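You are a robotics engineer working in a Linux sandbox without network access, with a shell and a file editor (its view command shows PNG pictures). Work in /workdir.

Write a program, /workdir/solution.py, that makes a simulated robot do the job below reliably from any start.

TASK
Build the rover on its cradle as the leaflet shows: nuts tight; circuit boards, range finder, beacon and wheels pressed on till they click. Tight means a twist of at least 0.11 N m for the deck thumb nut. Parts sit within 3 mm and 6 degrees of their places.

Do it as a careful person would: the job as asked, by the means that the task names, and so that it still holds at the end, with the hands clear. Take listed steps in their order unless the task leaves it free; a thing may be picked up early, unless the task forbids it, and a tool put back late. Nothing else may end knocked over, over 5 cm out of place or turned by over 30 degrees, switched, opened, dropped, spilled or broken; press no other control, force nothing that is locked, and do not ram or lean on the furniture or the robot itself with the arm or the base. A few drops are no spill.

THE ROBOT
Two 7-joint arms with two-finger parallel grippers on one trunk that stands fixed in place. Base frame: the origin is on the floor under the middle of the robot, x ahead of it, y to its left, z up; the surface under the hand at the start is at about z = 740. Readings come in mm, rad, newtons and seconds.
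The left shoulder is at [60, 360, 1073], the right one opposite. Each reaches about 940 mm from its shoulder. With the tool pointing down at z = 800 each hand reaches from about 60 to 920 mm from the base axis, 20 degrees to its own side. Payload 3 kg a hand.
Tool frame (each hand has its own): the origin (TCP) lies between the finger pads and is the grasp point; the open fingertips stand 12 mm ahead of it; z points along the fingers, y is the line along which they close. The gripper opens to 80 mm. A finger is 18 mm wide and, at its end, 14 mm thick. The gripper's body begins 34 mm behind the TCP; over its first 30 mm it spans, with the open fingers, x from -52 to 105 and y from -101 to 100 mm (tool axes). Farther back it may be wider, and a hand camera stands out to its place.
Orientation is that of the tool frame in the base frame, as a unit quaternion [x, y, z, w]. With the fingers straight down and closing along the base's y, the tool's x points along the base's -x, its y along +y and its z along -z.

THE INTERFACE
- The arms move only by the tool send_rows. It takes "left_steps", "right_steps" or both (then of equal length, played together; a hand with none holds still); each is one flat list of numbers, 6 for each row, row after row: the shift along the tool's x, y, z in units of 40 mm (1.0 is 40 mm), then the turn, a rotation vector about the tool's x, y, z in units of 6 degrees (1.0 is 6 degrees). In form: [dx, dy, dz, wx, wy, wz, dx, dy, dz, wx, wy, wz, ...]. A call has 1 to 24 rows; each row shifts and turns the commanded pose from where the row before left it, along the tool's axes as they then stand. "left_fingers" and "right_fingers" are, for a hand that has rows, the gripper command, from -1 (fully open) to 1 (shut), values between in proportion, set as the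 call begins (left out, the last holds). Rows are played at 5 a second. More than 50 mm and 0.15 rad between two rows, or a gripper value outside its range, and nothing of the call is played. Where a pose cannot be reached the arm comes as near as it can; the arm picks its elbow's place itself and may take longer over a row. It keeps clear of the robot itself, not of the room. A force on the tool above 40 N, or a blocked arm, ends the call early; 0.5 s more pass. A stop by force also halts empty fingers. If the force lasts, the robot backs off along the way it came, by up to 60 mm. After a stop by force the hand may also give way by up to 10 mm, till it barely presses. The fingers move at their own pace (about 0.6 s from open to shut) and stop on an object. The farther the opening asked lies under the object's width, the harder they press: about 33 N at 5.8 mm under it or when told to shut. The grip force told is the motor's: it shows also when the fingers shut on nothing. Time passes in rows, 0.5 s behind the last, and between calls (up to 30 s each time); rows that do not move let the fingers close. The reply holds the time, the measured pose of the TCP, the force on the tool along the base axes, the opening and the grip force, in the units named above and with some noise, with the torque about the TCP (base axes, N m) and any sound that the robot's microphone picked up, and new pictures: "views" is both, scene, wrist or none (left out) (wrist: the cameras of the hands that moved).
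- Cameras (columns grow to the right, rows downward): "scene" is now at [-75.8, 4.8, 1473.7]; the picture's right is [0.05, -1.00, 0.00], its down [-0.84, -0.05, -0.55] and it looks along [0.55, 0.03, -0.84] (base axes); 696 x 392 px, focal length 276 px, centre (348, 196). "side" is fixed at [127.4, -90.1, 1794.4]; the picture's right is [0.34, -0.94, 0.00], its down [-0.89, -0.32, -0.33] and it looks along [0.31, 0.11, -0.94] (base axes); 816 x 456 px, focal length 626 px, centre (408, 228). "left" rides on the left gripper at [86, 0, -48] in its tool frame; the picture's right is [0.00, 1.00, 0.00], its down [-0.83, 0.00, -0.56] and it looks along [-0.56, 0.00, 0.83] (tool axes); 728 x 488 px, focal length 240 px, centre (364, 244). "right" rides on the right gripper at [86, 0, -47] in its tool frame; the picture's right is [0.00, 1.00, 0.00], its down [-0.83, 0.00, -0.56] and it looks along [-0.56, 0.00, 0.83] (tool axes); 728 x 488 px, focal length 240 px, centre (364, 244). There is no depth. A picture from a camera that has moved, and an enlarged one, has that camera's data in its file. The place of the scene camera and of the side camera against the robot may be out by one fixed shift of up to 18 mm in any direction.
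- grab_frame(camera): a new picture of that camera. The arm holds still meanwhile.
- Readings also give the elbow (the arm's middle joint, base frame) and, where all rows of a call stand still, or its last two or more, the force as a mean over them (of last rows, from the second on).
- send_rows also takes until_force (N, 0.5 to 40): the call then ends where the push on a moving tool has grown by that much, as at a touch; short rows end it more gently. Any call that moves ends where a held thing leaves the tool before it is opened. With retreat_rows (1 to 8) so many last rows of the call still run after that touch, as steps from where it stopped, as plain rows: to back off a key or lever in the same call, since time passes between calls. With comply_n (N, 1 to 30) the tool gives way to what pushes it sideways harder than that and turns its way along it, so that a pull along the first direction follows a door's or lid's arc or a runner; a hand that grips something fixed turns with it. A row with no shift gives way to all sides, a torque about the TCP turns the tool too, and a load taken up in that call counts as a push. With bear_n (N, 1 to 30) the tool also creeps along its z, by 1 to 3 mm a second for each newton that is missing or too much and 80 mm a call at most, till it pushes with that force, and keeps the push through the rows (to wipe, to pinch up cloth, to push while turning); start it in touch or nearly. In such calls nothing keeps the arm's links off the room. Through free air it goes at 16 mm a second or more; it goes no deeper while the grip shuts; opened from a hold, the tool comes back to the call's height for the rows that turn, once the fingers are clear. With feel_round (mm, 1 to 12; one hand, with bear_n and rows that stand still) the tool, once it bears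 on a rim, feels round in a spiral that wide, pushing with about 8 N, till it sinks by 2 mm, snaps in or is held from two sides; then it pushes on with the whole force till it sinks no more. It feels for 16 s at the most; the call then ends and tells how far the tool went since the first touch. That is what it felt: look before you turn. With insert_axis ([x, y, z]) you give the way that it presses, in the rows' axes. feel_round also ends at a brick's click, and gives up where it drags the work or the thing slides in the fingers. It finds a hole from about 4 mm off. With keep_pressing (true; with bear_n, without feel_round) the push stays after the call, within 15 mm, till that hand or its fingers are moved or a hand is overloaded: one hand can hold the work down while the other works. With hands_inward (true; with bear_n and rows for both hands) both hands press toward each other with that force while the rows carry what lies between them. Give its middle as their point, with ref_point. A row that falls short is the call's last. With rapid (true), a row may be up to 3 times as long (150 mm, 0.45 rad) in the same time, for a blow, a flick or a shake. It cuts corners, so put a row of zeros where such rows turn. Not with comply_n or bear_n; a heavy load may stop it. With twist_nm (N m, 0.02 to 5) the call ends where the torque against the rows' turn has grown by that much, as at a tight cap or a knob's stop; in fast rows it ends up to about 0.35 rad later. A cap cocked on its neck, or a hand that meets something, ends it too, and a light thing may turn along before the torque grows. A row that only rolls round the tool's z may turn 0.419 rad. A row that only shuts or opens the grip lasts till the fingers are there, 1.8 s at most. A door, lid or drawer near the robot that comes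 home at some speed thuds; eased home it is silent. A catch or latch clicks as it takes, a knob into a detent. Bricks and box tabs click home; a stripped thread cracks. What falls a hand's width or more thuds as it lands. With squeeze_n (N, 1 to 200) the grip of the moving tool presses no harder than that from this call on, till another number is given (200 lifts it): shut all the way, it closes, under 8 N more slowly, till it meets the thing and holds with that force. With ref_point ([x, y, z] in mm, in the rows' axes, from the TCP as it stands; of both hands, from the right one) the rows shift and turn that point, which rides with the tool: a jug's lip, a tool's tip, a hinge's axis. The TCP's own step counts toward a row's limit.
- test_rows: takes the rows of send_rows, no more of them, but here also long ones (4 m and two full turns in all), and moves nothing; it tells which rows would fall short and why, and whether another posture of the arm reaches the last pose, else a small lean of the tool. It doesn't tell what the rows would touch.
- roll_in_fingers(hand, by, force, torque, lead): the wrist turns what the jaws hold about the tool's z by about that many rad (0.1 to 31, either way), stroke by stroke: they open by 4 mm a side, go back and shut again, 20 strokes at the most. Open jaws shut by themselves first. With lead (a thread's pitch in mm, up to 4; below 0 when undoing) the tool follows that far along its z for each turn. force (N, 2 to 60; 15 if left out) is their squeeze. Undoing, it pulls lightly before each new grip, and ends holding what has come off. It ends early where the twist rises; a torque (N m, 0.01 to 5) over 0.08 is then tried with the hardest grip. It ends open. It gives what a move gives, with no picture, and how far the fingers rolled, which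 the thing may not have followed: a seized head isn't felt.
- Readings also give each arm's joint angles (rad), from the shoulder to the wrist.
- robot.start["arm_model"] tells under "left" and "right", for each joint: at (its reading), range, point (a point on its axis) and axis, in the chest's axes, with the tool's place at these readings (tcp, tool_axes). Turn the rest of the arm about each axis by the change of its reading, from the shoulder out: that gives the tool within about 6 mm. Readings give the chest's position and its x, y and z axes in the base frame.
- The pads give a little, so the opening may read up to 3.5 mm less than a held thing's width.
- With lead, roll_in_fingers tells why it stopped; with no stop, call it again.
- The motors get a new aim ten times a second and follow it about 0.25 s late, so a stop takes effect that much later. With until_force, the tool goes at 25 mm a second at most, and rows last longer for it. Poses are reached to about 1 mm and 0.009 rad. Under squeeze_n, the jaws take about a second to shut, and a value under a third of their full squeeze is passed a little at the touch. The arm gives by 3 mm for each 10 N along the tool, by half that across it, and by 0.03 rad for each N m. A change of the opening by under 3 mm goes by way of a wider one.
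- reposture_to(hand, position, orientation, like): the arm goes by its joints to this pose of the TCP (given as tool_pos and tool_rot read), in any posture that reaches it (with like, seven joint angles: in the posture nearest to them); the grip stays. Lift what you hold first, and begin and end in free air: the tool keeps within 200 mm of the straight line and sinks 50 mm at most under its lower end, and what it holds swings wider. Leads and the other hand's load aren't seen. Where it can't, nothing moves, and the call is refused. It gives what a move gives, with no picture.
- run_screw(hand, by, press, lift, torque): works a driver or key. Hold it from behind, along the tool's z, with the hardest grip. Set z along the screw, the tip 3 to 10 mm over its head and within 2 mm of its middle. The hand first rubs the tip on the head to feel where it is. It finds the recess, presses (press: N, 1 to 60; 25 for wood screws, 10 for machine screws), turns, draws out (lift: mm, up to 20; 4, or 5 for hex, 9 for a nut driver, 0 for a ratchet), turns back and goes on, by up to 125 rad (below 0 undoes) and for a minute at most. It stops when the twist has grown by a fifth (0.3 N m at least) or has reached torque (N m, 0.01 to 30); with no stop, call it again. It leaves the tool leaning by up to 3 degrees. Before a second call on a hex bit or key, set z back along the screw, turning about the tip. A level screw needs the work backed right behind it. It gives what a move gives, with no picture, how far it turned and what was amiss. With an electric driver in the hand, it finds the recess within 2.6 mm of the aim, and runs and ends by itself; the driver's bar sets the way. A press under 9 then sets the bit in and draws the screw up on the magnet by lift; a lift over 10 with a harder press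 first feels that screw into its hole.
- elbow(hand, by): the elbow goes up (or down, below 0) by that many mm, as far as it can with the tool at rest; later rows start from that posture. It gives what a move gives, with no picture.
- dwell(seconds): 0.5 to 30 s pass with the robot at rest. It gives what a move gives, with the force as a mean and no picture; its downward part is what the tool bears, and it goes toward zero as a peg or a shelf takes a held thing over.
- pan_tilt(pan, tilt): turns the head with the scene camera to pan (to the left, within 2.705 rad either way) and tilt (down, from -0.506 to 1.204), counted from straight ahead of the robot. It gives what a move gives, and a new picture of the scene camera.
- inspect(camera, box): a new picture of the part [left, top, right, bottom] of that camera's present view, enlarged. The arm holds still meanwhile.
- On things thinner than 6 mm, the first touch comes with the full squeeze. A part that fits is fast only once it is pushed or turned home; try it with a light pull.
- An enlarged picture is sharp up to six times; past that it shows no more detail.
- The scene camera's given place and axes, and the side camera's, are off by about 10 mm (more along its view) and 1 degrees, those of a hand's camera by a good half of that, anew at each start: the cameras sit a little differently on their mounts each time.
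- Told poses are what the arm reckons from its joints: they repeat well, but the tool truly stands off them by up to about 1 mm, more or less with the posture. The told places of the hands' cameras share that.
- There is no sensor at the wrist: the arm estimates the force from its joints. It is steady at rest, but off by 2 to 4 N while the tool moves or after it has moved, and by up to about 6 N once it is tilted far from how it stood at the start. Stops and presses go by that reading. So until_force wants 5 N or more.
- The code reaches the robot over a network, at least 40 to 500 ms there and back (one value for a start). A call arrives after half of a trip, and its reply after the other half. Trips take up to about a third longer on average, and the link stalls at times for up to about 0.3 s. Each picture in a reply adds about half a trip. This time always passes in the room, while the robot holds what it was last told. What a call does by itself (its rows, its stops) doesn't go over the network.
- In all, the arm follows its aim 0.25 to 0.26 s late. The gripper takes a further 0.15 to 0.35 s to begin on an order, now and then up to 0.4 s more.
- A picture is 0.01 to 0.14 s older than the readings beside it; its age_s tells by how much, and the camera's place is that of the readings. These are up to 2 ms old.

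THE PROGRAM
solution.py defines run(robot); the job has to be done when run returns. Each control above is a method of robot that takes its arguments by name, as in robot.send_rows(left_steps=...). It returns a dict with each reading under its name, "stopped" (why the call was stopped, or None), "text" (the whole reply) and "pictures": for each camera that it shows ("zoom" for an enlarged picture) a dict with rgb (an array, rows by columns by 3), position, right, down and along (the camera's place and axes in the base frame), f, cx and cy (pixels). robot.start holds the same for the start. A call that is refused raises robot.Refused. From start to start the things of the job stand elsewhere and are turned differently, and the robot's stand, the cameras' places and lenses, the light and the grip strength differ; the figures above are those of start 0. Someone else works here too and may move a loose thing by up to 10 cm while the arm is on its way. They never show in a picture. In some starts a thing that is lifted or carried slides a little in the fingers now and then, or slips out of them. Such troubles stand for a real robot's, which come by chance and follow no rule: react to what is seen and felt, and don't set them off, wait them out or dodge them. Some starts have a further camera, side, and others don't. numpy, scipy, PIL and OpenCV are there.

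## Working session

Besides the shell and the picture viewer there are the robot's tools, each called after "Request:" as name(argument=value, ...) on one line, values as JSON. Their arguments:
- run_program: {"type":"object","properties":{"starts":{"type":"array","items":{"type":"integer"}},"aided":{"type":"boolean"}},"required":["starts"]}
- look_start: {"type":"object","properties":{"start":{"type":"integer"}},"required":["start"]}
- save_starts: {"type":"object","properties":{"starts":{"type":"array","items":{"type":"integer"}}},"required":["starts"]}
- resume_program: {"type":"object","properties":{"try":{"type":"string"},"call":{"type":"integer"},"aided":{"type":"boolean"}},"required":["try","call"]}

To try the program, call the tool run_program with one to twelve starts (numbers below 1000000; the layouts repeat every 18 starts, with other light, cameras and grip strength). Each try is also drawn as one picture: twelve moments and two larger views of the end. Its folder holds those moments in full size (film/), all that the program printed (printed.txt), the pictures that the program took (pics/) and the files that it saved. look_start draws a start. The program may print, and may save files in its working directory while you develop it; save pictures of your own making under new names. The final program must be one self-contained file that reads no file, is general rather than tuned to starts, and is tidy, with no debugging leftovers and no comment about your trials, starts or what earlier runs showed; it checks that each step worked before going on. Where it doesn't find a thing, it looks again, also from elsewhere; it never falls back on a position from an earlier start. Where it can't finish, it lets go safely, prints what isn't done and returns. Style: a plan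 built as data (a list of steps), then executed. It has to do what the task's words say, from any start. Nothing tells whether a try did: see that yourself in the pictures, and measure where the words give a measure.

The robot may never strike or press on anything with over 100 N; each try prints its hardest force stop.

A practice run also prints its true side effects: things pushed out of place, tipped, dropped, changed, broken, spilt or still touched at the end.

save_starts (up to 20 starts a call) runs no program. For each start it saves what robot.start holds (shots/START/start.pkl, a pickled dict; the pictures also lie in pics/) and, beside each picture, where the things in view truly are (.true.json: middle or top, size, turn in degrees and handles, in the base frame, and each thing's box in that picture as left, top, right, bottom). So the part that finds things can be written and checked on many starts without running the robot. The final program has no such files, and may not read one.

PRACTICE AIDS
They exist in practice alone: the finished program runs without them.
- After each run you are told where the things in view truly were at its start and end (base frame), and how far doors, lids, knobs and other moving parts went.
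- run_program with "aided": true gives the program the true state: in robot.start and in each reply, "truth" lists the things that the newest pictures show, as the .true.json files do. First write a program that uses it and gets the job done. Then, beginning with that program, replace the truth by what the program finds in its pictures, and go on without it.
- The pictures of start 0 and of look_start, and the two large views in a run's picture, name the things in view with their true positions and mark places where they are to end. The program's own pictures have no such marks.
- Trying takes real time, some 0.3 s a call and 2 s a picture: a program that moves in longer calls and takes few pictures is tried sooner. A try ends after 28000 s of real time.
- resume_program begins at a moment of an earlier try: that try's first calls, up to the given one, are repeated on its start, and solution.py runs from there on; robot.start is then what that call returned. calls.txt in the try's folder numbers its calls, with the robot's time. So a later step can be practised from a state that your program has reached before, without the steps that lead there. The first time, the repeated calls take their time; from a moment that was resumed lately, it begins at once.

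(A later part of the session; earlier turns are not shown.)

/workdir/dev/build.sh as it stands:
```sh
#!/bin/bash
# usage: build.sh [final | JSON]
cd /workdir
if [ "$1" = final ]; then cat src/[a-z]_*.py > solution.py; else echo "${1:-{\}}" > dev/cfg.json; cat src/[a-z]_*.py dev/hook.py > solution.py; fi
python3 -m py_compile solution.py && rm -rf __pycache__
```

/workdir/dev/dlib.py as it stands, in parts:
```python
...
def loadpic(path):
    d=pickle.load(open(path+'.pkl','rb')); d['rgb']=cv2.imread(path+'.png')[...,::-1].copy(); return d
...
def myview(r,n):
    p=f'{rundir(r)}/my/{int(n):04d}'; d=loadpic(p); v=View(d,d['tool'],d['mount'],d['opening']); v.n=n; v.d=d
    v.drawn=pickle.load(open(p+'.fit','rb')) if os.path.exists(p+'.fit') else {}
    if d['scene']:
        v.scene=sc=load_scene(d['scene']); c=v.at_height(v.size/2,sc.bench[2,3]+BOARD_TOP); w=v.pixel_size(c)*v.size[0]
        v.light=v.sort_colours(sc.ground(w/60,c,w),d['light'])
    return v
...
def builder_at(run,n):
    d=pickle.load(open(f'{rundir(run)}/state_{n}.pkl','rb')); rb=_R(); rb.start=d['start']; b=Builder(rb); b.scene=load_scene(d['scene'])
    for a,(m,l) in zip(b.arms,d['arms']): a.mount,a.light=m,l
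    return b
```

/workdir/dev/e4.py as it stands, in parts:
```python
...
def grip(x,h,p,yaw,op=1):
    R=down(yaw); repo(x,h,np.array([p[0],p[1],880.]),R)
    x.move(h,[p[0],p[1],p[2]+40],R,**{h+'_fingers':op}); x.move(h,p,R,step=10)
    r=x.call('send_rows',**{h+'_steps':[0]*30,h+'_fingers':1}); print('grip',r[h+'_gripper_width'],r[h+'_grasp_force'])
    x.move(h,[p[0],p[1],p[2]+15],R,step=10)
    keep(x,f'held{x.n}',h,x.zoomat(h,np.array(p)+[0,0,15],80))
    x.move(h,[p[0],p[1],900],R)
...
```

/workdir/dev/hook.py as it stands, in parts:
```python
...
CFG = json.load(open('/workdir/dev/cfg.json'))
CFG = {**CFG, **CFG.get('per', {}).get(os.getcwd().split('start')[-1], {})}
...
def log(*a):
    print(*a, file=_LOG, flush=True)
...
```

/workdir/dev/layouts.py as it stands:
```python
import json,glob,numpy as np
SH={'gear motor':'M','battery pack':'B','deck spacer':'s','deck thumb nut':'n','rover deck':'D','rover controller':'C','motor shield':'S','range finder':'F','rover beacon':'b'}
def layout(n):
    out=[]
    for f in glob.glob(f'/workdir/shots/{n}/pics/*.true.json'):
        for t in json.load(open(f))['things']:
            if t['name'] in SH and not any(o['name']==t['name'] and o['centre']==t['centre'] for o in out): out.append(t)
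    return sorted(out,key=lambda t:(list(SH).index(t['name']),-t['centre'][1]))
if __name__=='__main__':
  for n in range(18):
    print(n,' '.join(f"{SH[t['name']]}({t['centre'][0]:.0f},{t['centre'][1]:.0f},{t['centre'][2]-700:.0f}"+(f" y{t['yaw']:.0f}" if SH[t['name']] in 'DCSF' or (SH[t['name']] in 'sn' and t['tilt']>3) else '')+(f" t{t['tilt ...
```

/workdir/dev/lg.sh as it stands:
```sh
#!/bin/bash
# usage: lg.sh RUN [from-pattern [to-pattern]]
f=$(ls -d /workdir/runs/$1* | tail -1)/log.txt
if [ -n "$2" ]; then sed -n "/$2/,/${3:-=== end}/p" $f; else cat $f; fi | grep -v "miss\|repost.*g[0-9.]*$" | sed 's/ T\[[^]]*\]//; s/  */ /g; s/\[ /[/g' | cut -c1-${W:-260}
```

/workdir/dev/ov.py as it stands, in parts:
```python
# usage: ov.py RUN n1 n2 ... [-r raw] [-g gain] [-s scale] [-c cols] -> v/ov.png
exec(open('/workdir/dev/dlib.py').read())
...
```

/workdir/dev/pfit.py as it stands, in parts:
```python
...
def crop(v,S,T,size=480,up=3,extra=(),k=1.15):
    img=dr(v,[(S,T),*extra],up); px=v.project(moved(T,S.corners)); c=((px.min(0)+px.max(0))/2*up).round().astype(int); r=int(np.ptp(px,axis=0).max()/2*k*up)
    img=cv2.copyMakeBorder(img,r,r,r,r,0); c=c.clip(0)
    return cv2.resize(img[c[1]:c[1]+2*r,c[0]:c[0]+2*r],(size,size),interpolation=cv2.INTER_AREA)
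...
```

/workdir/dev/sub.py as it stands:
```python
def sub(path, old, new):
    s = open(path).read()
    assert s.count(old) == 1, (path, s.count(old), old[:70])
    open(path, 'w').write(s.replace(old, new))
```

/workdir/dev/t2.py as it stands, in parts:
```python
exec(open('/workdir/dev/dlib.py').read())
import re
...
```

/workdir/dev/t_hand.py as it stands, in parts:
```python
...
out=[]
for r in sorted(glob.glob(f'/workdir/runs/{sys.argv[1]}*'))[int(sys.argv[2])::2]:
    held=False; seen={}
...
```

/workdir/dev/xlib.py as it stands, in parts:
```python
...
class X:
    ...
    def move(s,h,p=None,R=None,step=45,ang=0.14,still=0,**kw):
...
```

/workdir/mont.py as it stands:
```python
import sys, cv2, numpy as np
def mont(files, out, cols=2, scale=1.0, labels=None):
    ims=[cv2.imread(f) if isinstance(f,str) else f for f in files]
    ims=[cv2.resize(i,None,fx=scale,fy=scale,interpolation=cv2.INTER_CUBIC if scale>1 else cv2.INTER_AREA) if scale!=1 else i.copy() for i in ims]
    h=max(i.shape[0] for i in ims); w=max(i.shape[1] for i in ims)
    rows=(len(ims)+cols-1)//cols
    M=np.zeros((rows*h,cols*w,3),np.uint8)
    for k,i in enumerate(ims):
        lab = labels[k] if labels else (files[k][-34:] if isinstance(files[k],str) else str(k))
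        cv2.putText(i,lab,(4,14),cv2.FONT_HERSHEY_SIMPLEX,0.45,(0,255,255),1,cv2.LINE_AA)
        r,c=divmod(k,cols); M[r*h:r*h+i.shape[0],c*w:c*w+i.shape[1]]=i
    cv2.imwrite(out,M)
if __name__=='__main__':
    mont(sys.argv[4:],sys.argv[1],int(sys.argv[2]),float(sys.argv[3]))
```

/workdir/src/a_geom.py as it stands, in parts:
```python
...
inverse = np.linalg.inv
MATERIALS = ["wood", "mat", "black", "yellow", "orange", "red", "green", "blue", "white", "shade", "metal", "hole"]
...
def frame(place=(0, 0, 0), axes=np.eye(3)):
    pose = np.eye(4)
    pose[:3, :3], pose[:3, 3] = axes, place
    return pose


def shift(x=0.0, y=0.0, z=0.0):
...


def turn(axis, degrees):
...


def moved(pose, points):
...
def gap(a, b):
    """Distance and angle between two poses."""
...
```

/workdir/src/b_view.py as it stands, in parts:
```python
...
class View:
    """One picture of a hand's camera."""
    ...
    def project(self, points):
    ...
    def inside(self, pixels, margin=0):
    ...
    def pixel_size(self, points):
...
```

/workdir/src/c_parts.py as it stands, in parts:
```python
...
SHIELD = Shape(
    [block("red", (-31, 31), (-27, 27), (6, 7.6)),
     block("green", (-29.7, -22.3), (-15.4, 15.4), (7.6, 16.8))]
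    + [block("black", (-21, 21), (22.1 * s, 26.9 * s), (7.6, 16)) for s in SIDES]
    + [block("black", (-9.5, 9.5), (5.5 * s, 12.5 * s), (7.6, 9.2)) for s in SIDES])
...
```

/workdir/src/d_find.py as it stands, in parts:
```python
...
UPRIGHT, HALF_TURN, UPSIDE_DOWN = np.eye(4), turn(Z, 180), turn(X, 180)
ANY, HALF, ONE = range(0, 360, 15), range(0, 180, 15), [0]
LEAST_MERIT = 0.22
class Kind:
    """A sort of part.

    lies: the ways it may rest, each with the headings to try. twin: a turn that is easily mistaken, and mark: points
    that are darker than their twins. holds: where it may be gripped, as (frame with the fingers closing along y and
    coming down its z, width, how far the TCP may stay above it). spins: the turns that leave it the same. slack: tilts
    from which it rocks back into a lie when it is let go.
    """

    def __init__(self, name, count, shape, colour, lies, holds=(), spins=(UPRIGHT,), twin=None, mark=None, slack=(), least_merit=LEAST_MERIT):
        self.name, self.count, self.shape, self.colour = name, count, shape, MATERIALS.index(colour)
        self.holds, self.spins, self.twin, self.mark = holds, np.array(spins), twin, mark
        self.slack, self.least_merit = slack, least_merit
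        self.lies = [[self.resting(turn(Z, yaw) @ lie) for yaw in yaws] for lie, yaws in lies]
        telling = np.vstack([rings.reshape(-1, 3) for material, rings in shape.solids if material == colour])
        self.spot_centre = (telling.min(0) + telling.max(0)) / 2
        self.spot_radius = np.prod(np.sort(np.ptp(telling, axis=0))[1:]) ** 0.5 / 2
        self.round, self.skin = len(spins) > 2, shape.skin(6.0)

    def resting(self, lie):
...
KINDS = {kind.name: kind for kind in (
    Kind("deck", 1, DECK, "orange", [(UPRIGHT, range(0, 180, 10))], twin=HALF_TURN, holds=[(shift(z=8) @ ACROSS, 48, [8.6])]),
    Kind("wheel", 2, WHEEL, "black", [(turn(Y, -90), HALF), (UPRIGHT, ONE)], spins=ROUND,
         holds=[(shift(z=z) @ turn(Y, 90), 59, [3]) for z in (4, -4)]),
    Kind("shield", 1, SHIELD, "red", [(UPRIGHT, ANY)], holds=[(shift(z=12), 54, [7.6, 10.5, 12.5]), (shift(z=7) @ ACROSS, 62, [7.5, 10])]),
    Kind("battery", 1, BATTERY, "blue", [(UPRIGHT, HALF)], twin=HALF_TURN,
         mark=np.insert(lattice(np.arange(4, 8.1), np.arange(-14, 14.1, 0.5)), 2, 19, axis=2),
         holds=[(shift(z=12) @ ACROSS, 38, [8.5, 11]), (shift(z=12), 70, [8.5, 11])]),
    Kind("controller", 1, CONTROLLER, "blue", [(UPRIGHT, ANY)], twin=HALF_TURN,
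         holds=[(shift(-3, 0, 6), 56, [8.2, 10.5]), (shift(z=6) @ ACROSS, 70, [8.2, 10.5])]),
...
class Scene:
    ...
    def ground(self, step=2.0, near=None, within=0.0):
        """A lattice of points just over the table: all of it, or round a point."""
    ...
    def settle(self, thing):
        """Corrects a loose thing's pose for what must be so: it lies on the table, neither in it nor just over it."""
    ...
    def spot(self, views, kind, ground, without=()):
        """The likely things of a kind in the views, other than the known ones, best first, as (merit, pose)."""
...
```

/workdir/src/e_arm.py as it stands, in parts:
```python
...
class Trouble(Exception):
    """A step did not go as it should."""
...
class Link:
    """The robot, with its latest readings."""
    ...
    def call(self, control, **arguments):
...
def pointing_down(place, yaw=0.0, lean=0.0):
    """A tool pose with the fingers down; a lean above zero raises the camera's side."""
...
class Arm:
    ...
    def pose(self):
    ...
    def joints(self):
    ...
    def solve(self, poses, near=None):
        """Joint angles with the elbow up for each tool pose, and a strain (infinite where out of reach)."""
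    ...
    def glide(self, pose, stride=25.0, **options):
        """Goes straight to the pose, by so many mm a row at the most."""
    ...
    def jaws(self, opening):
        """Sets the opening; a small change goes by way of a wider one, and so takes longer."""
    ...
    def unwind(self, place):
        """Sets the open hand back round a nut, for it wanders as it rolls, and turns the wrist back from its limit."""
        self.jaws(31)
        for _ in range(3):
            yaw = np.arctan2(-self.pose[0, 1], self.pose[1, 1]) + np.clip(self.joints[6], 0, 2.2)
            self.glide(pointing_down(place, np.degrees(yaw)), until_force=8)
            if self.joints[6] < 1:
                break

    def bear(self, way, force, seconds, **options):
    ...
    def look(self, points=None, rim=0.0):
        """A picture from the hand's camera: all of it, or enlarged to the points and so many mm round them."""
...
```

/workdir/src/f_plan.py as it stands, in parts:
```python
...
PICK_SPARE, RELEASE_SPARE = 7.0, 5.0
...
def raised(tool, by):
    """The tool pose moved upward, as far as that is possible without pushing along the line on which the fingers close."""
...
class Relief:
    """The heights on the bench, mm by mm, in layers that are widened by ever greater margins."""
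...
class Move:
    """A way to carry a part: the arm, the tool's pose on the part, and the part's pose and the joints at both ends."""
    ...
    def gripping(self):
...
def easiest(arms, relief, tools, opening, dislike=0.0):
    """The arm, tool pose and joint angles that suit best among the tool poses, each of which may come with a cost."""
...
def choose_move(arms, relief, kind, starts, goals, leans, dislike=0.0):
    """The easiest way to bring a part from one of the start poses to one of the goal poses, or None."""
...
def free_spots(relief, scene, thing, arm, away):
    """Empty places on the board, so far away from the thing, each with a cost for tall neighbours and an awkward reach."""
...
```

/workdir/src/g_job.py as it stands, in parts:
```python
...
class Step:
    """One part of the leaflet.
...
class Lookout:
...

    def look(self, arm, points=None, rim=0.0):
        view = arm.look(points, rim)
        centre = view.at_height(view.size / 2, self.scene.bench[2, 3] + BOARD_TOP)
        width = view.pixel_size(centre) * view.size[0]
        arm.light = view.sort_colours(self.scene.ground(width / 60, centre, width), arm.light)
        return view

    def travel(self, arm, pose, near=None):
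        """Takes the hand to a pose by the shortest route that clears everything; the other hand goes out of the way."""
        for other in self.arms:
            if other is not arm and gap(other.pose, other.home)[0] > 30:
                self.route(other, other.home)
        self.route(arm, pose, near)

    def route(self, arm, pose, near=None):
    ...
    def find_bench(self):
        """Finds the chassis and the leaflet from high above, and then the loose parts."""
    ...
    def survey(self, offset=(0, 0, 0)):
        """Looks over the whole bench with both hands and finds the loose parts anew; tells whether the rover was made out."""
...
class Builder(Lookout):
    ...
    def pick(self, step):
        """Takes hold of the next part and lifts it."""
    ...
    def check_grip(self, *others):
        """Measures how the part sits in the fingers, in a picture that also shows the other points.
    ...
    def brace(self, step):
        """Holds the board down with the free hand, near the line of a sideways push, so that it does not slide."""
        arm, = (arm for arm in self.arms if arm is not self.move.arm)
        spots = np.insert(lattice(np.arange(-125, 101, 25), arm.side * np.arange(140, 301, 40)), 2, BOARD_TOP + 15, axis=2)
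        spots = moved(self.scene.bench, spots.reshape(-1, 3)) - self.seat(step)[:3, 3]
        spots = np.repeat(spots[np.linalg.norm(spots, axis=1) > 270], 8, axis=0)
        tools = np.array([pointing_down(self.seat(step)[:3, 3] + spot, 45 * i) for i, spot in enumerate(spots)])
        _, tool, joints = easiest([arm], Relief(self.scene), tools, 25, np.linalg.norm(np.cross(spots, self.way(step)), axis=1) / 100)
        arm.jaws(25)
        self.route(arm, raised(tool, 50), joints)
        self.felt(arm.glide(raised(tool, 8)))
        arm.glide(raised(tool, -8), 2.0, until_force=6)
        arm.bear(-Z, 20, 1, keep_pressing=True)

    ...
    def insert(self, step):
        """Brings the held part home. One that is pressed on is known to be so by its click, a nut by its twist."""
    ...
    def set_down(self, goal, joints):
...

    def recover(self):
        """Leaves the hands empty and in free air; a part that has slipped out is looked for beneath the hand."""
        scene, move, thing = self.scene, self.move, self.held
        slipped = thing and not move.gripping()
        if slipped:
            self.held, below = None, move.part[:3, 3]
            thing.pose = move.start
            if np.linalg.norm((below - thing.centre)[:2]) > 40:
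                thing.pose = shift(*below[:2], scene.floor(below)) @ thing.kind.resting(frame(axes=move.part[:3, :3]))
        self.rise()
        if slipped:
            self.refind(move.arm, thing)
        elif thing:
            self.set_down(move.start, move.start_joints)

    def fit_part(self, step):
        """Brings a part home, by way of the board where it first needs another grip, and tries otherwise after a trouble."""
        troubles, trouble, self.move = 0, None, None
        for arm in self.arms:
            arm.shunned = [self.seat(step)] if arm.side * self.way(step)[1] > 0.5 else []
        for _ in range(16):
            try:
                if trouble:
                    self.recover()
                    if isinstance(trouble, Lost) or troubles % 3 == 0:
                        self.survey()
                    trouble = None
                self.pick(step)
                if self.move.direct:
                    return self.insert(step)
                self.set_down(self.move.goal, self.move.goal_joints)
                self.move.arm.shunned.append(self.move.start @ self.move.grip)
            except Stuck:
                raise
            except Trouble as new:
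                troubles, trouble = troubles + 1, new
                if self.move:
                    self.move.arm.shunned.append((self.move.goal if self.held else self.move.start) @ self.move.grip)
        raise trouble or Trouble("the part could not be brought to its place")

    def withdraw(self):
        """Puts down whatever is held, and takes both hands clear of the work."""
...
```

```bash
cd /workdir; python3 - <<'E'
exec(open('dev/sub.py').read())
sub('src/e_arm.py', '''            yaw = np.arctan2(-self.pose[0, 1], self.pose[1, 1]) + np.clip(self.joints[6], 0, 2.2)
            self.glide(pointing_down(place, np.degrees(yaw)), until_force=8)
            if self.joints[6] < 1:
                break
''', '''            yaw = np.arctan2(-self.pose[0, 1], self.pose[1, 1]) + 1.2 * max(self.joints[6] - self.limits[1, 6] + 0.85, 0)
            self.glide(pointing_down(place, np.degrees(yaw)), until_force=8)
            if self.joints[6] < self.limits[1, 6] - 0.7:
                break
''')
E
cat > dev/exp_roll2.py <<'E'
arm = b.arms[1]; log('start', arm.joints, arm.pose[:3, 3], robot.start['clock'])
for by in CFG['rolls']:
    arm.unwind(CFG['station'])
    r = b.link.call('roll_in_fingers', hand='right', by=by, force=20, torque=0.17, lead=0.8)
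    if 'nothing' in (r['stopped'] or ''): break
arm.jaws(31); arm.glide(raised(arm.pose, 60)); b.look(arm)
E
cat dev/cfg.json; dev/build.sh '{"try":"021_start181","call":273,"state":250,"exp":"exp_roll2.py","station":[603.7,-12.5,819.2],"rolls":[13,13],"joints":1}'
```

```text
{"try":"021_start181","call":273,"state":250,"exp":"exp_roll.py","joints":1,"station":[603.6,-12.6,819.1],"rolls":[[-13,0.17,0,0],[2.6,0.17,0,-2.2],[3.5,0.17,0,-2.2],[5.2,0.17,0,-0.8],[13,0.17,0,-2.2],[13,0.17,0,-2.2]]}
```

Request:
resume_program(try="021_start181", call=273)

```text
start 181: the program ran to its end; ended at 880 s after 8 calls; force stops 0; side effects: none; picture: runs/024_start181/film.png
truly, at the start (base frame, mm): gear motor middle [631.0, 106.0, 759.0], turned 88.0 degrees; gear motor middle [632.0, -205.0, 759.0], turned 92.0 degrees; battery pack middle [677.0, -257.0, 757.0], turned 5.0 degrees; deck spacer middle [488.0, 329.0, 751.0], turned 58.0 degrees; deck spacer middle [544.0, 101.0, 759.0], turned 86.0 degrees; deck spacer middle [812.0, 8.0, 751.0], turned -31.0 degrees; deck spacer middle [463.0, -101.0, 751.0], turned 118.0 degrees; rover deck middle [690.0, 212.0, 764.0], turned -90.0 degrees; deck thumb nut middle [633.0, -428.0, 746.0], turned -167.0 degrees; deck thumb nut middle [747.0, -260.0, 754.0], turned -85.0 degrees; deck thumb nut middle [482.0, -210.0, 754.0], turned 129.0 degrees; deck thumb nut middle [483.0, -285.0, 754.0], turned -24.0 degrees; rover controller middle [552.0, -465.0, 749.0], turned -81.0 degrees; motor shield middle [533.0, -95.0, 759.0], turned 179.0 degrees; range finder middle [586.0, 43.0, 769.0], turned 95.0 degrees; rover beacon middle [553.0, 210.0, 765.0], turned 86.0 degrees
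truly, at the end (base frame, mm): gear motor middle [712.0, -4.0, 787.0], turned 59.0 degrees; gear motor middle [712.0, -98.0, 787.0], turned 120.0 degrees; deck spacer middle [605.0, -91.0, 787.0], turned 27.0 degrees; rover deck middle [681.0, -51.0, 805.0], turned -90.0 degrees; deck thumb nut middle [633.0, -428.0, 746.0], turned -167.0 degrees; deck thumb nut middle [757.0, -11.0, 807.0], turned -95.0 degrees; deck thumb nut middle [757.0, -91.0, 807.0], turned 101.0 degrees; deck thumb nut middle [605.0, -11.0, 807.0], turned -36.0 degrees; rover controller middle [552.0, -465.0, 749.0], turned -81.0 degrees; motor shield middle [534.0, -96.0, 759.0], turned 179.0 degrees; range finder middle [560.0, 40.0, 757.0], turned 95.0 degrees; rover beacon middle [554.0, 209.0, 765.0], turned 86.0 degrees; rover wheel middle [741.0, 99.0, 778.0], turned 0.0 degrees; rover wheel middle [740.0, -201.0, 778.0], turned -1.0 degrees; rover chassis middle [681.0, -51.0, 782.0], turned -90.0 degrees; rover kit board middle [641.0, -51.0, 758.0], turned -90.0 degrees
```

```bash
cd /workdir; W=250 dev/lg.sh 024 | sed 's/{[^}]*}//' | cut -c1-220 | head -20
```

```text
start [0.86 0.67 -0.31 1.83 0.3 0.68 2.03] [603.7 -12.6 819.1] 680.5
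#274 828s send_r r 10  -> [603.7, -12.3, 819.8] F[-0.5, -1.5, -2.0] w30.7 g0.0 q[0.69 0.65 -0.13 1.83 0.12 0.68 1.18]
#275 862s roll_i r  -> [604.9, -11.9, 819.4] F[-0.2, 0.1, -2.5] w29.8 g0.1 q[0.41 0.65 0.17 1.82 -0.16 0.69 -0.24] fingers rolled: 5.603 strokes: 4 STOP<the twist at the wrist rose to the torque ask
#276 864s send_r r 8  -> [604.9, -11.9, 819.4] F[-0.2, 0.3, -2.5] w30.7 g0.1 q[0.41 0.65 0.17 1.82 -0.16 0.69 -0.24]
#277 865s send_r r 1  -> [603.9, -12.6, 819.9] F[0.6, -0.4, -2.6] w30.7 g0.0 q[0.41 0.65 0.17 1.83 -0.16 0.68 -0.24]
#278 876s roll_i r  -> [603.9, -12.3, 819.9] F[0.1, -1.2, -1.9] w29.8 g0.1 q[0.41 0.65 0.16 1.83 -0.15 0.68 -0.2 ] fingers rolled: 0.035 strokes: 2 STOP<the twist at the wrist rose to the torque ask
#279 878s send_r r 8  -> [603.9, -12.3, 819.9] F[-0.2, -1.0, -1.7] w30.7 g0.1 q[0.41 0.65 0.16 1.83 -0.15 0.68 -0.2 ]
#280 879s send_r r 3 -> [603.5, -12.6, 879.2] F[0.7, -0.2, -2.4] w30.7 g0.1 q[0.4 0.54 0.18 1.84 -0.13 0.78 -0.21]
=== end real 101s cpu 1s
```

```bash
cd /workdir; cat > dev/crop.py <<'E'
# usage: crop.py RUN x y z radius [maxcall] -> v/ov.png
exec(open('/workdir/dev/dlib.py').read())
r=sorted(glob.glob(f'/workdir/runs/{sys.argv[1]}*'))[-1]; P=np.array(list(map(float,sys.argv[2:5]))); R=float(sys.argv[5]); top=int(sys.argv[6]) if len(sys.argv)>6 else 9999
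low=int(sys.argv[7]) if len(sys.argv)>7 else 0
ims=[]
for f in sorted(glob.glob(r+'/my/*.png')):
    n=int(f[-8:-4])
    if n>top or n<low: continue
    d=loadpic(f[:-4]); v=View(d,d['tool'],d['mount'],d['opening']); p=v.project(P)
    if not v.inside(p,-10): continue
    h=R/v.pixel_size(P); M=np.array([[80/h,0,80-80/h*p[0]],[0,80/h,80-80/h*p[1]]])
    im=cv2.warpAffine((255*(v.rgb[...,::-1]/255.)**(1/1.4)).astype(np.uint8),M,(160,160)); cv2.putText(im,str(n),(2,14),0,.5,(255,255,255)); ims.append(im)
ims=ims[-40:]; c=8; out=np.zeros((160*-(-len(ims)//c),160*c,3),np.uint8)
for k,i in enumerate(ims): out[k//c*160:k//c*160+160,k%c*160:k%c*160+160]=i
cv2.imwrite('v/ov.png',out)
E
head -5 dev/dlib.py; python3 dev/crop.py 021_start181 575 42 765 55 273; grep "^===" runs/021_start181/log.txt | cut -c1-50 | tr '\n' ';'
```

```text
import os,sys,pickle,glob,json,time
os.environ['OMP_NUM_THREADS']='1'; os.environ['OPENBLAS_NUM_THREADS']='1'
sys.path.insert(0,'/workdir')
from mont import mont
for f in sorted(glob.glob('/workdir/src/[a-z]_*.py')): exec(compile(open(f).read(),f,'exec'))
=== battery after call 25 real 119s cpu 20s;=== left motor after call 46 real 173s cpu 24s;=== right motor after call 67 real 216s cpu 27s;=== rear left spacer after call 88 real 258s cpu 3;=== rear right spacer after call 110 real 320s cpu;=== front left spacer after call 131 real 368s cpu;=== front right spacer after call 151 real 415s cp;=== deck after call 173 real 465s cpu 44s;=== rear left nut after call 193 real 508s cpu 48s;=== rear right nut after call 222 real 930s cpu 53;=== front left nut after call 250 real 1312s cpu 5;=== end real 1761s cpu 63s;
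```

View /workdir/v/ov.png

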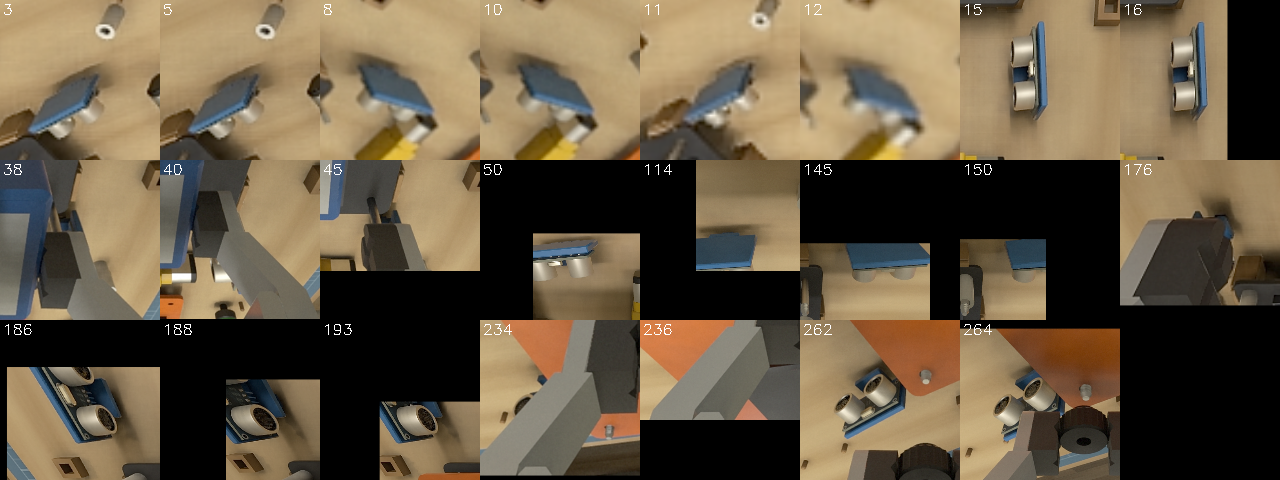

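```bash
cd /workdir; sed -n '/^=== deck/,/^#187 /p' runs/021_start181/log.txt | sed 's/ T\[[^]]*\]//; s/  */ /g; s/\[ /[/g' | cut -c1-220 | head -50; python3 dev/ov.py 021_start181 176 178 186 -s 0.6 -c 3
```

```text
=== deck after call 173 real 465s cpu 44s
 plan left deck direct=True w=48 take [689.54 211.09 772.52] [-180. 0. 90.] leave [678.71 -51.36 811.91] [-179.7 -0.1 89.6] q=[0.59 0.94 0. 1.3 0. 0.91 -0.99] 0.1s
#174 249s repost l -> [689.4, 210.1, 882.6] F[-1.2, 1.0, 0.0] w17.3 g0.1
#175 251s send_r l 1 {'left_fingers': -0.38} -> [689.6, 211.1, 882.6] F[-1.6, -0.3, 0.0] w55.4 g0.0
 spot deck v[176] | 0.57 [689.64 211.88 756.16] [0.1 -0. 0. ]
 plan left deck direct=True w=48 take [689.64 211.91 772.82] [180. 0. 90.] leave [678.71 -51.36 811.91] [-179.7 -0.1 89.6] q=[0.59 0.94 0. 1.3 0. 0.91 -0.99] 0.1s
#177 253s send_r l 3 -> [689.6, 211.9, 812.8] F[-0.3, -0.3, 0.4] w55.4 g0.0
 miss [-0.04 -0.01 -0.02] [0.2 0. -0. ]
 refit deck v[176, 178] s=0.63 d=[0.08 0.07 0.21] [0.1 -0. 0. ]
#179 254s send_r l 1 -> [690.0, 212.2, 795.2] F[-1.0, -0.5, 0.7] w55.4 g0.0
 miss [0.29 0.22 0.17] [0.1 0.1 -0. ]
#180 256s send_r l 1 {'until_force': 8} -> [688.6, 211.4, 773.1] F[-1.4, 1.2, -1.0] w55.4 g0.0
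 miss [-1.11 -0.58 0.07] [-0.4 0.1 -0. ]
#181 257s send_r l 1 {'left_fingers': 1.0} -> [688.8, 211.5, 773.0] F[-0.5, 0.3, 1.0] w47.7 g21.0
#182 258s send_r l 3 -> [689.3, 211.6, 833.3] F[-0.2, -0.8, -1.4] w47.7 g21.6
 miss [0.5 0.1 0.3] [0. 0. 0.]
#183 259s repost l -> [689.8, 211.9, 883.1] F[0.0, 0.0, -1.7] w47.7 g20.9
#184 261s repost l -> [678.8, -52.3, 870.8] F[-0.3, -0.2, -1.4] w47.7 g21.0
#185 262s send_r l 1 -> [679.1, -51.6, 861.7] F[-0.8, -0.7, -0.2] w47.7 g21.2
 miss [0.11 0.27 0.83] [-0. -0.3 0. ]
 refit deck v[186] s=0.67 d=[0. -0.18 0.04] [0.2 0. 0.1]
 refit deck v[186] s=0.67 d=[0. -0.18 0.04] [0.2 0. 0.1]
 rover v[186] s=0.60 d=[0.71 0.98 2.57] [-0.1 -0.3 0.3] at [679.2 -50.31 775.88] [0. 0.1 -0.2]
 refit chassis v[186] s=0.58 d=[-0.1 0.04 -0.03] [-0. -0. 0.2]
#187 264s send_r l 2 -> [679.2, -50.5, 829.4] F[-1.0, -0.7, -1.1] w47.7 g21.3
```

View /workdir/v/ov.png

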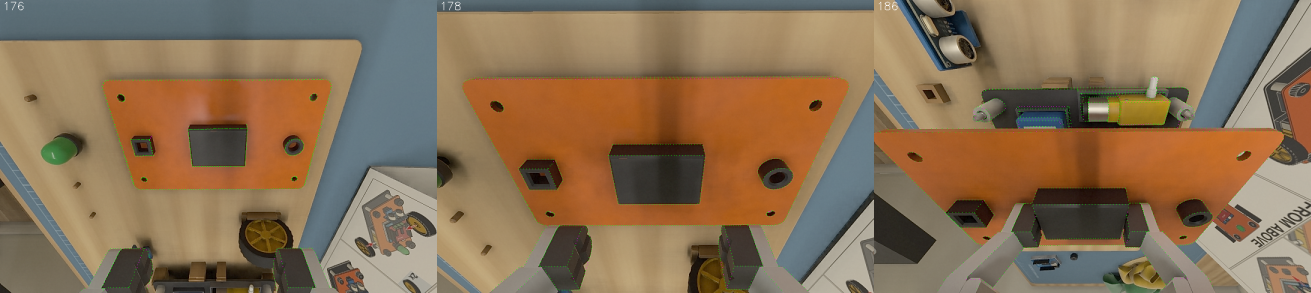

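```bash
cd /workdir; sed -n '/^#146 /,/^=== deck/p' runs/021_start181/log.txt | grep -v "miss\|refit\|rover v" | sed 's/ T\[[^]]*\]//; s/  */ /g; s/\[ /[/g' | cut -c1-200 | head -40; python3 dev/ov.py 021_start181 150 176 -r -s 0.9
```

```text
#146 208s send_r r 1 -> [604.1, -9.8, 831.5] F[-0.7, -0.6, -0.9] w11.5 g20.8
#147 212s send_r r 19 {'until_force': 8} -> [602.8, -9.6, 797.1] F[-2.9, -2.3, 5.5] w11.2 g20.8
 short 0.47 off [-0.32 0.3 0. ] [0.1 0. 0.3]
#148 214s send_r r 1 {'right_fingers': 0.57} -> [602.8, -9.7, 797.1] F[0.6, 0.1, -1.1] w17.3 g0.1
#149 215s send_r r 2 -> [602.2, -10.2, 838.1] F[1.2, -0.3, -2.5] w17.3 g0.1
#151 216s send_r r 2 -> [602.6, -9.6, 865.3] F[-0.8, 0.0, -1.6] w17.3 g0.1
 SEATED [-0.41 -0.01 0.01] [0.1 0. -0. ]
=== front right spacer after call 151 real 415s cpu 42s
 plan left spacer direct=True w=12 take [488.27 327.33 761.48] [-180. 0. 81.5] leave [602.44 -89.95 797.89] [-180. 0.2 44.9] q=[0.69 0.84 0. 1.53 0.01 0.77 -1.67] 0.2s
#152 219s repost r -> [399.8, -399.8, 1179.6] F[-0.7, 0.1, -3.8] w17.3 g0.0
#153 221s repost l -> [488.6, 326.8, 870.9] F[-0.3, -0.9, -0.1] w16.6 g0.0
#154 224s send_r l 8 {'left_fingers': 0.52} -> [488.4, 326.9, 871.0] F[0.2, -1.3, 0.6] w18.6 g0.0
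 spot spacer v[155] | 0.58 [487.68 329.35 750.62] [0.3 -0.2 1.9]
 plan left spacer direct=True w=12 take [487.68 329.35 761.48] [-180. 0. 76.9] leave [602.44 -89.95 797.89] [-180. 0.2 44.9] q=[0.69 0.84 0. 1.53 0.01 0.77 -1.67] 0.2s
#156 225s send_r l 3 -> [487.8, 329.8, 801.9] F[-0.3, -1.1, 0.3] w18.6 g0.1
#158 226s send_r l 1 -> [487.3, 328.8, 783.3] F[-1.2, -0.7, 1.2] w18.6 g0.1
#159 228s send_r l 1 {'until_force': 8} -> [488.1, 329.7, 761.5] F[-1.1, -0.3, 0.8] w18.6 g0.1
#160 229s send_r l 1 {'left_fingers': 1.0} -> [487.9, 329.7, 761.5] F[0.0, -0.1, 0.6] w11.5 g21.5
#161 230s send_r l 3 -> [487.1, 330.2, 821.6] F[-1.2, -0.3, -0.3] w11.5 g20.6
#162 233s repost l -> [602.9, -89.9, 878.9] F[0.4, -0.4, -0.6] w11.5 g20.9
#163 233s send_r l 1 -> [602.7, -89.0, 868.8] F[-0.1, -1.0, -0.4] w11.5 g21.0
#165 235s send_r l 2 -> [602.3, -90.9, 833.9] F[-0.5, -1.1, 0.0] w11.5 g20.9
#167 236s send_r l 1 -> [602.2, -92.0, 830.4] F[-0.7, -0.6, 0.7] w11.5 g21.1
#168 241s send_r l 19 {'until_force': 8} -> [602.6, -89.9, 797.7] F[0.9, 0.0, -0.1] w11.5 g21.4 STOP<row 19 (left hand): the force on the tool changed by as much as was asked>
 short 1.97 off [0.54 1. 0. ] [0.2 0.2 0. ]
#169 242s send_r l 5 {'bear_n': 10, 'insert_axis': [0.0, -0.0, 1.0]} -> [602.8, -90.4, 797.6] F[1.4, 0.6, 8.3] w11.5 g21.3
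 short 1.87 off [0.74 0.5 0. ] [-0.1 -0.3 0. ]
#170 244s send_r l 1 {'left_fingers': 0.57} -> [602.9, -90.4, 797.6] F[-0.8, -0.7, 0.2] w17.3 g0.1
#171 245s send_r l 2 -> [600.6, -89.5, 836.9] F[-0.7, -0.3, -1.2] w17.3 g0.0
#173 246s send_r l 2 -> [600.4, -90.0, 865.1] F[0.5, -1.0, -0.8] w17.3 g0.1
 SEATED [0.3 -0. 1.47] [0.2 -0.9 -0. ]
=== deck after call 173 real 465s cpu 44s
```

View /workdir/v/ov.png

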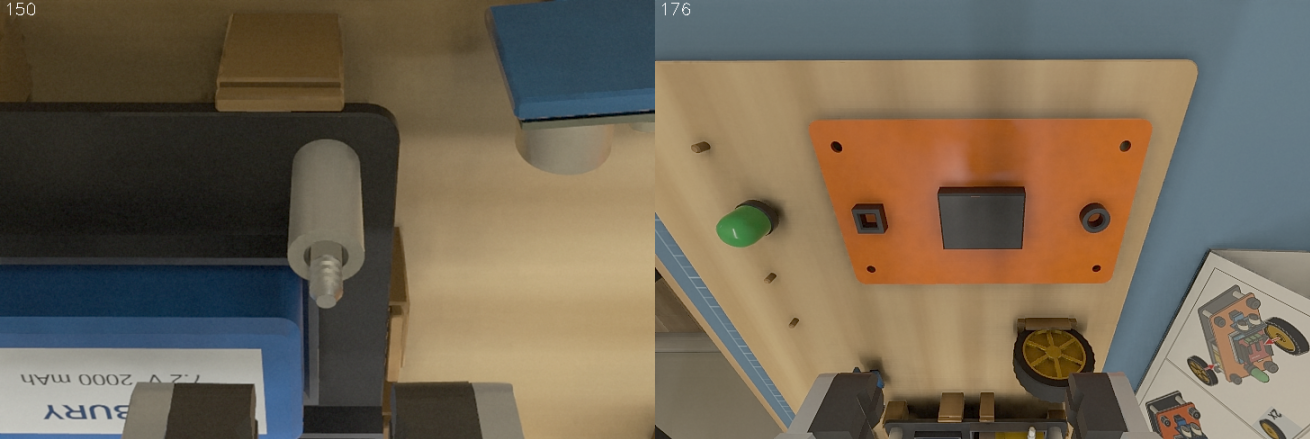

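```bash
cd /workdir; cat dev/dlib.py | tail -25; cat > dev/t5.py <<'E'
exec(open('/workdir/dev/dlib.py').read())
np.set_printoptions(precision=2, suppress=True, linewidth=200)
d=pickle.load(open('runs/021_start187/state_333.pkl','rb'))
class R: start=d['start']
link=Link(R); arms=[Arm(link,'left',1),Arm(link,'right',-1)]
for x,z in ((400,1000),(450,1000),(450,1100),(520,1050)):
  for arm in arms:
    rolls=range(0,360,45)
    tools=np.array([shift(x,0,z)@turn(X,90*arm.side)@turn(Z,r) for r in rolls])
    j,s=arm.solve(tools)
    print(x,z,arm.name,s)
    if x==450 and z==1000:
        for r,t,q,st in zip(rolls,tools,j,s): print('   ',r,t[:3,0].round(1),t[:3,2].round(1),q,round(st,2))
E
python3 dev/t5.py
```

```text
    return shift(round((m[0][0]+49)/10)*10,round((m[0][1]+m[1][1])/20)*10,775.8)
def mounts(): return pickle.load(open('/workdir/dev/mounts.pkl','rb'))
GROUND=np.dstack([lattice(np.arange(-225,200,5.),np.arange(-600,600,5.)),np.full((240,85),-32.)]).reshape(-1,3)
def colourmap(v):
    cols=np.array([(90,150,200),(130,110,80),(0,0,0),(0,230,255),(0,120,255),(0,0,220),(0,200,0),(255,60,0),(255,255,255),(170,170,170)],np.float32)
    t=v.table[:,:10]; c=cols[t.argmax(1)]; w=t.max(1,keepdims=True).clip(0,.7)/.7
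    return (c*w+(1-w)*np.array([255,0,255])).astype(np.uint8)[v.codes]
def rundir(r): return sorted(glob.glob(f'/workdir/runs/{r}*'))[-1]
KK=dict(KINDS,chassis=FRAME)
def load_scene(d):
    s=Scene(d['bench']); s.leaflet=d['leaflet']
    s.rover={n:Thing(KK[k],p) for n,(k,p) in d['rover'].items()}; s.loose=[Thing(KK[k],p) for k,p in d['loose']]
    return s
def myview(r,n):
    p=f'{rundir(r)}/my/{int(n):04d}'; d=loadpic(p); v=View(d,d['tool'],d['mount'],d['opening']); v.n=n; v.d=d
    v.drawn=pickle.load(open(p+'.fit','rb')) if os.path.exists(p+'.fit') else {}
    if d['scene']:
        v.scene=sc=load_scene(d['scene']); c=v.at_height(v.size/2,sc.bench[2,3]+BOARD_TOP); w=v.pixel_size(c)*v.size[0]
        v.light=v.sort_colours(sc.ground(w/60,c,w),d['light'])
    return v
class _R: pass
def builder_at(run,n):
    d=pickle.load(open(f'{rundir(run)}/state_{n}.pkl','rb')); rb=_R(); rb.start=d['start']; b=Builder(rb); b.scene=load_scene(d['scene'])
    for a,(m,l) in zip(b.arms,d['arms']): a.mount,a.light=m,l
    return b
400 1000 left [ inf 1.19 1.19 1.19 1.19 1.19 1.19 2.05]
400 1000 right [ inf 2.05 1.19 1.19 1.19 1.19 1.19 1.19]
450 1000 left [ inf 1.12 1.12 1.12 1.12 1.12 1.12 1.85]
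    0 [1. 0. 0.] [ 0. -1.  0.] [0.41 0.13 0.   2.5  1.94 1.38 1.98] inf
    45 [0.7 0.  0.7] [ 0. -1.  0.] [0.41 0.14 0.   2.5  1.94 1.38 1.25] 1.12
    90 [0. 0. 1.] [ 0. -1.  0.] [0.41 0.14 0.   2.5  1.94 1.38 0.47] 1.12
    135 [-0.7  0.   0.7] [ 0. -1.  0.] [ 0.41  0.14  0.    2.5   1.94  1.38 -0.32] 1.12
    180 [-1.  0.  0.] [ 0. -1.  0.] [ 0.41  0.14  0.    2.5   1.94  1.38 -1.1 ] 1.12
    225 [-0.7 -0.  -0.7] [ 0. -1.  0.] [ 0.41  0.13  0.    2.5   1.94  1.38 -1.89] 1.12
    270 [-0. -0. -1.] [ 0. -1.  0.] [ 0.41  0.13  0.    2.5   1.94  1.38 -2.67] 1.12
    315 [ 0.7 -0.  -0.7] [ 0. -1.  0.] [ 0.41  0.13  0.    2.5   1.94  1.38 -3.46] 1.85
450 1000 right [ inf 1.85 1.12 1.12 1.12 1.12 1.12 1.12]
    0 [1. 0. 0.] [0. 1. 0.] [0.41 0.14 0.   2.5  1.94 1.38 1.98] inf
    45 [ 0.7  0.  -0.7] [0. 1. 0.] [ 0.41  0.13  0.    2.5   1.94  1.38 -3.46] 1.85
    90 [ 0.  0. -1.] [0. 1. 0.] [ 0.41  0.13  0.    2.5   1.94  1.38 -2.67] 1.12
    135 [-0.7  0.  -0.7] [0. 1. 0.] [ 0.41  0.13  0.    2.5   1.94  1.38 -1.89] 1.12
    180 [-1.  0. -0.] [0. 1. 0.] [ 0.41  0.13  0.    2.5   1.94  1.38 -1.1 ] 1.12
    225 [-0.7 -0.   0.7] [0. 1. 0.] [ 0.41  0.14  0.    2.5   1.94  1.38 -0.32] 1.12
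    270 [-0. -0.  1.] [0. 1. 0.] [0.41 0.14 0.   2.5  1.94 1.38 0.47] 1.12
    315 [ 0.7 -0.   0.7] [0. 1. 0.] [0.41 0.14 0.   2.5  1.94 1.38 1.25] 1.12
450 1100 left [ inf 1.11 1.08 1.08 1.08 1.08 1.08 1.31]
450 1100 right [ inf 1.31 1.08 1.08 1.08 1.08 1.08 1.11]
520 1050 left [ inf 1.04 1.04 1.04 1.04 1.04 1.04 1.36]
520 1050 right [ inf 1.36 1.03 1.03 1.03 1.03 1.03 1.04]
```

```bash
cd /workdir; python3 - <<'E'
exec(open('dev/sub.py').read())
sub('src/d_find.py', '''    from which it rocks back into a lie when it is let go.
    """

    def __init__(self, name, count, shape, colour, lies, holds=(), spins=(UPRIGHT,), twin=None, mark=None, slack=(), least_merit=LEAST_MERIT):
        self.name, self.count, self.shape, self.colour = name, count, shape, MATERIALS.index(colour)
''', '''    from which it rocks back into a lie when it is let go. flat: it may also land upside down, and is then gripped from
    its underside.
    """

    def __init__(self, name, count, shape, colour, lies, holds=(), spins=(UPRIGHT,), twin=None, mark=None, slack=(),
                 flat=False, least_merit=LEAST_MERIT):
        if flat:
            lies = lies + [(UPSIDE_DOWN, lies[0][1])]
            holds = holds + [(frame((0, 0, 7), hold[:3, :3]) @ UPSIDE_DOWN, width, [7.5]) for hold, width, _ in holds]
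        self.name, self.count, self.shape, self.colour, self.flat = name, count, shape, MATERIALS.index(colour), flat
''')
sub('src/d_find.py', '''    Kind("shield", 1, SHIELD, "red", [(UPRIGHT, ANY)], holds=''', '''    Kind("shield", 1, SHIELD, "red", [(UPRIGHT, ANY)], flat=True,
         holds=''')
sub('src/d_find.py', '''[(UPRIGHT, HALF)], twin=HALF_TURN,''', '''[(UPRIGHT, HALF)], twin=HALF_TURN, flat=True,''')
sub('src/d_find.py', '''"blue", [(UPRIGHT, ANY)], twin=HALF_TURN,''', '''"blue", [(UPRIGHT, ANY)], twin=HALF_TURN, flat=True,''')
sub('src/g_job.py', '''    def recover(self):''', '''    def hand_over(self):
        """Passes a part that is held by its underside to the other hand, which takes it crosswise by its top."""
        give, thing, scene = self.move, self.held, self.scene
        arm, relief = self.other(give.arm), Relief(scene, [thing])
        hold, width, depths = next(hold for hold in thing.kind.holds if abs(hold[0][:3, 1] @ give.grip[:3, 1]) < 0.5)
        grip, (spots, costs) = hold @ turn(Y, 180) @ shift(z=-depths[0]), free_spots(relief, scene, thing, arm, 0)
        tools = np.array([shift(*spot) @ thing.kind.resting(turn(Z, yaw)) @ grip for spot in spots for yaw in ANY])
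        _, tool, joints = easiest([arm], relief, tools, width + RELEASE_SPARE, np.repeat(costs, len(ANY)))
        take = Move(arm, grip, width, [tool @ inverse(grip)] * 2, [joints] * 2)
        self.travel(give.arm, shift(*moved(scene.bench, (-100, 130, 200))) @ turn(X, 90 * give.arm.side) @ turn(Z, 135 * give.arm.side))
        self.check_grip()
        arm.jaws(80)
        self.route(arm, give.part @ grip @ shift(z=-80))
        if not arm.glide(give.part @ grip, until_force=10)["stopped"]:
            arm.jaws(0)
        self.move, leaving = (take, give.arm) if take.gripping() else (give, arm)
        leaving.jaws(80)
        leaving.glide(leaving.pose @ shift(z=-80))
        if self.move is give:
            raise Trouble("the other hand missed the part")

    def recover(self):''')
sub('src/g_job.py', '''                    return self.insert(step)
''', '''                    return self.insert(step)
                if self.held.kind.flat and self.move.grip[2, 2] > 0.9:
                    self.hand_over()
''')
sub('src/g_job.py', '''        arm, = (arm for arm in self.arms if arm is not self.move.arm)
''', '''        arm = self.other(self.move.arm)
''')
sub('src/g_job.py', '''        for other in self.arms:
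            if other is not arm and gap(other.pose, other.home)[0] > 30:
                self.route(other, other.home)
''', '''        other = self.other(arm)
        if gap(other.pose, other.home)[0] > 30:
            self.route(other, other.home)
''')
sub('src/g_job.py', '''    def look(self, arm, points=None, rim=0.0):''', '''    def other(self, arm):
        return self.arms[arm is self.arms[0]]

    def look(self, arm, points=None, rim=0.0):''')
E
cat > dev/t5.py <<'E'
exec(open('/workdir/dev/dlib.py').read())
np.set_printoptions(precision=2, suppress=True, linewidth=200)
b=builder_at('021_start187',333)
for bx,by in itertools.product((480,680),(0,-150)):
  for arm in b.arms:
    P=shift(bx-100,by+130,976)@turn(X,90*arm.side)@turn(Z,135*arm.side)
    o=b.other(arm)
    T=np.array([P@turn(Y,l)@shift(z=15)@turn(X,180)@turn(Z,r)@shift(z=-k) for l in (0,25,-25) for r in (90,270) for k in (0,80)])
    print(bx,by,arm.name,arm.solve(P)[1],arm.solve(P)[0][0],o.solve(T)[1])
def pstr(T): return f"{T[:3,3]} {Rotation.from_matrix(T[:3,:3]).as_euler('xyz',degrees=True).round(1)}"
for ns in ((343,),(344,),(357,358,359,360),(371,372,373,374),(385,386,387,388),(399,400,401,402)):
    vs=[myview('021_start187',n) for n in ns]; sc=vs[0].scene; sc.loose=[t for t in sc.loose if t.kind.name!='shield']
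    print(ns,[(round(m,2),pstr(p)) for m,p in sc.spot(vs,KINDS['shield'],sc.ground())])
E
python3 dev/t5.py
```

```text
480 0 left [1.09] [ 0.08 -0.01  0.    2.8   1.65  1.54 -0.43] [1.53 1.33 1.53 1.33  inf  inf 2.48 2.05 1.15 0.95 1.15 0.95]
480 0 right [1.57] [ 0.77  0.24  0.    2.43  2.29  1.24 -0.43] [1.06 0.74 1.06 0.74  inf  inf  inf  inf 0.54 0.4  0.54 0.4 ]
480 -150 left [1.29] [ 0.54  0.09 -0.    2.65  2.07  1.37 -0.44] [1.21 1.13 1.21 1.13  inf  inf 1.92  inf 0.79 0.61 0.79 0.61]
480 -150 right [1.22] [ 0.43  0.05 -0.    2.71  1.97  1.41 -0.44] [1.26 1.18 1.26 1.18 1.84 2.4   inf  inf 0.89 0.7  0.89 0.7 ]
680 0 left [0.78] [ 0.05  0.4   0.    2.18  1.61  1.54 -0.22] [1.19 1.07 1.19 1.07  inf  inf 1.43 1.34 1.04 0.92 1.03 0.92]
680 0 right [1.21] [ 0.54  0.58  0.    1.88  2.01  1.24 -0.17] [0.75 0.62 0.75 0.62 0.95 0.79 0.95 0.79 0.64 0.56 0.64 0.56]
680 -150 left [1.04] [ 0.35  0.47  0.    2.07  1.86  1.37 -0.21] [0.95 0.81 0.95 0.81  inf 1.03 1.18 1.03 0.8  0.7  0.8  0.7 ]
680 -150 right [0.97] [ 0.27  0.44  0.    2.11  1.8   1.42 -0.22] [1.02 0.88 1.02 0.88 1.26 1.12  inf  inf 0.86 0.75 0.86 0.75]
(343,) []
(344,) [(np.float64(0.51), '[ 632.17 -207.09  762.68] [179.4  -0.5 140.1]')]
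(357, 358, 359, 360) [(np.float64(0.7), '[ 632.9  -206.49  766.59] [-179.3    2.9  -40.5]')]
(371, 372, 373, 374) [(np.float64(0.71), '[ 633.19 -206.37  765.82] [-179.4    3.5  -40.4]')]
(385, 386, 387, 388) [(np.float64(0.57), '[ 633.44 -206.32  763.37] [179.2   1.2 -40.5]')]
(399, 400, 401, 402) [(np.float64(0.72), '[ 633.33 -205.78  765.25] [-178.7   -2.3  139.4]')]
```

```bash
cd /workdir; sed -i 's/self.move.grip\[2, 2\] > 0.9:/self.move.grip[2, 2] > 0.97:/' src/g_job.py
cat > dev/exp_flip.py <<'E'
b.find_bench()
def overturn(step):
    kind = step.kind; old = kind.holds
    def plan(step, thing, *a):
        b.scene.settle(thing); poses = thing.pose @ kind.spins
        return choose_move(b.arms, Relief(b.scene, [thing]), kind, poses, poses, [0])
    b.plan = plan
    try: b.pick(step)
    finally: del b.plan
    kind.holds = old[2:]; rest = kind.resting; kind.resting = lambda lie: rest(lie @ UPSIDE_DOWN)
    try: b.hand_over()
    finally: kind.holds = old; del kind.resting
    b.set_down(b.move.goal, b.move.goal_joints)
    log('   OVERTURNED', pstr(b.move.goal)); b.survey()
def insert(step):
    log('   WOULD INSERT', pstr(b.move.start)); b.set_down(b.move.start, b.move.start_joints)
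b.insert = insert
for name in CFG['flip']:
    step = Step('x' + name, name, 'chassis', shift(z=40), 5, 'lay')
    try:
        overturn(step); b.fit_part(step)
    except Trouble as e:
        log('FAILED', name, e)
        with contextlib.suppress(Trouble): b.recover()
b.withdraw()
E
dev/build.sh '{"exp":"exp_flip.py","flip":["battery","controller","shield"],"joints":1}'
```

```text
(no output)
```

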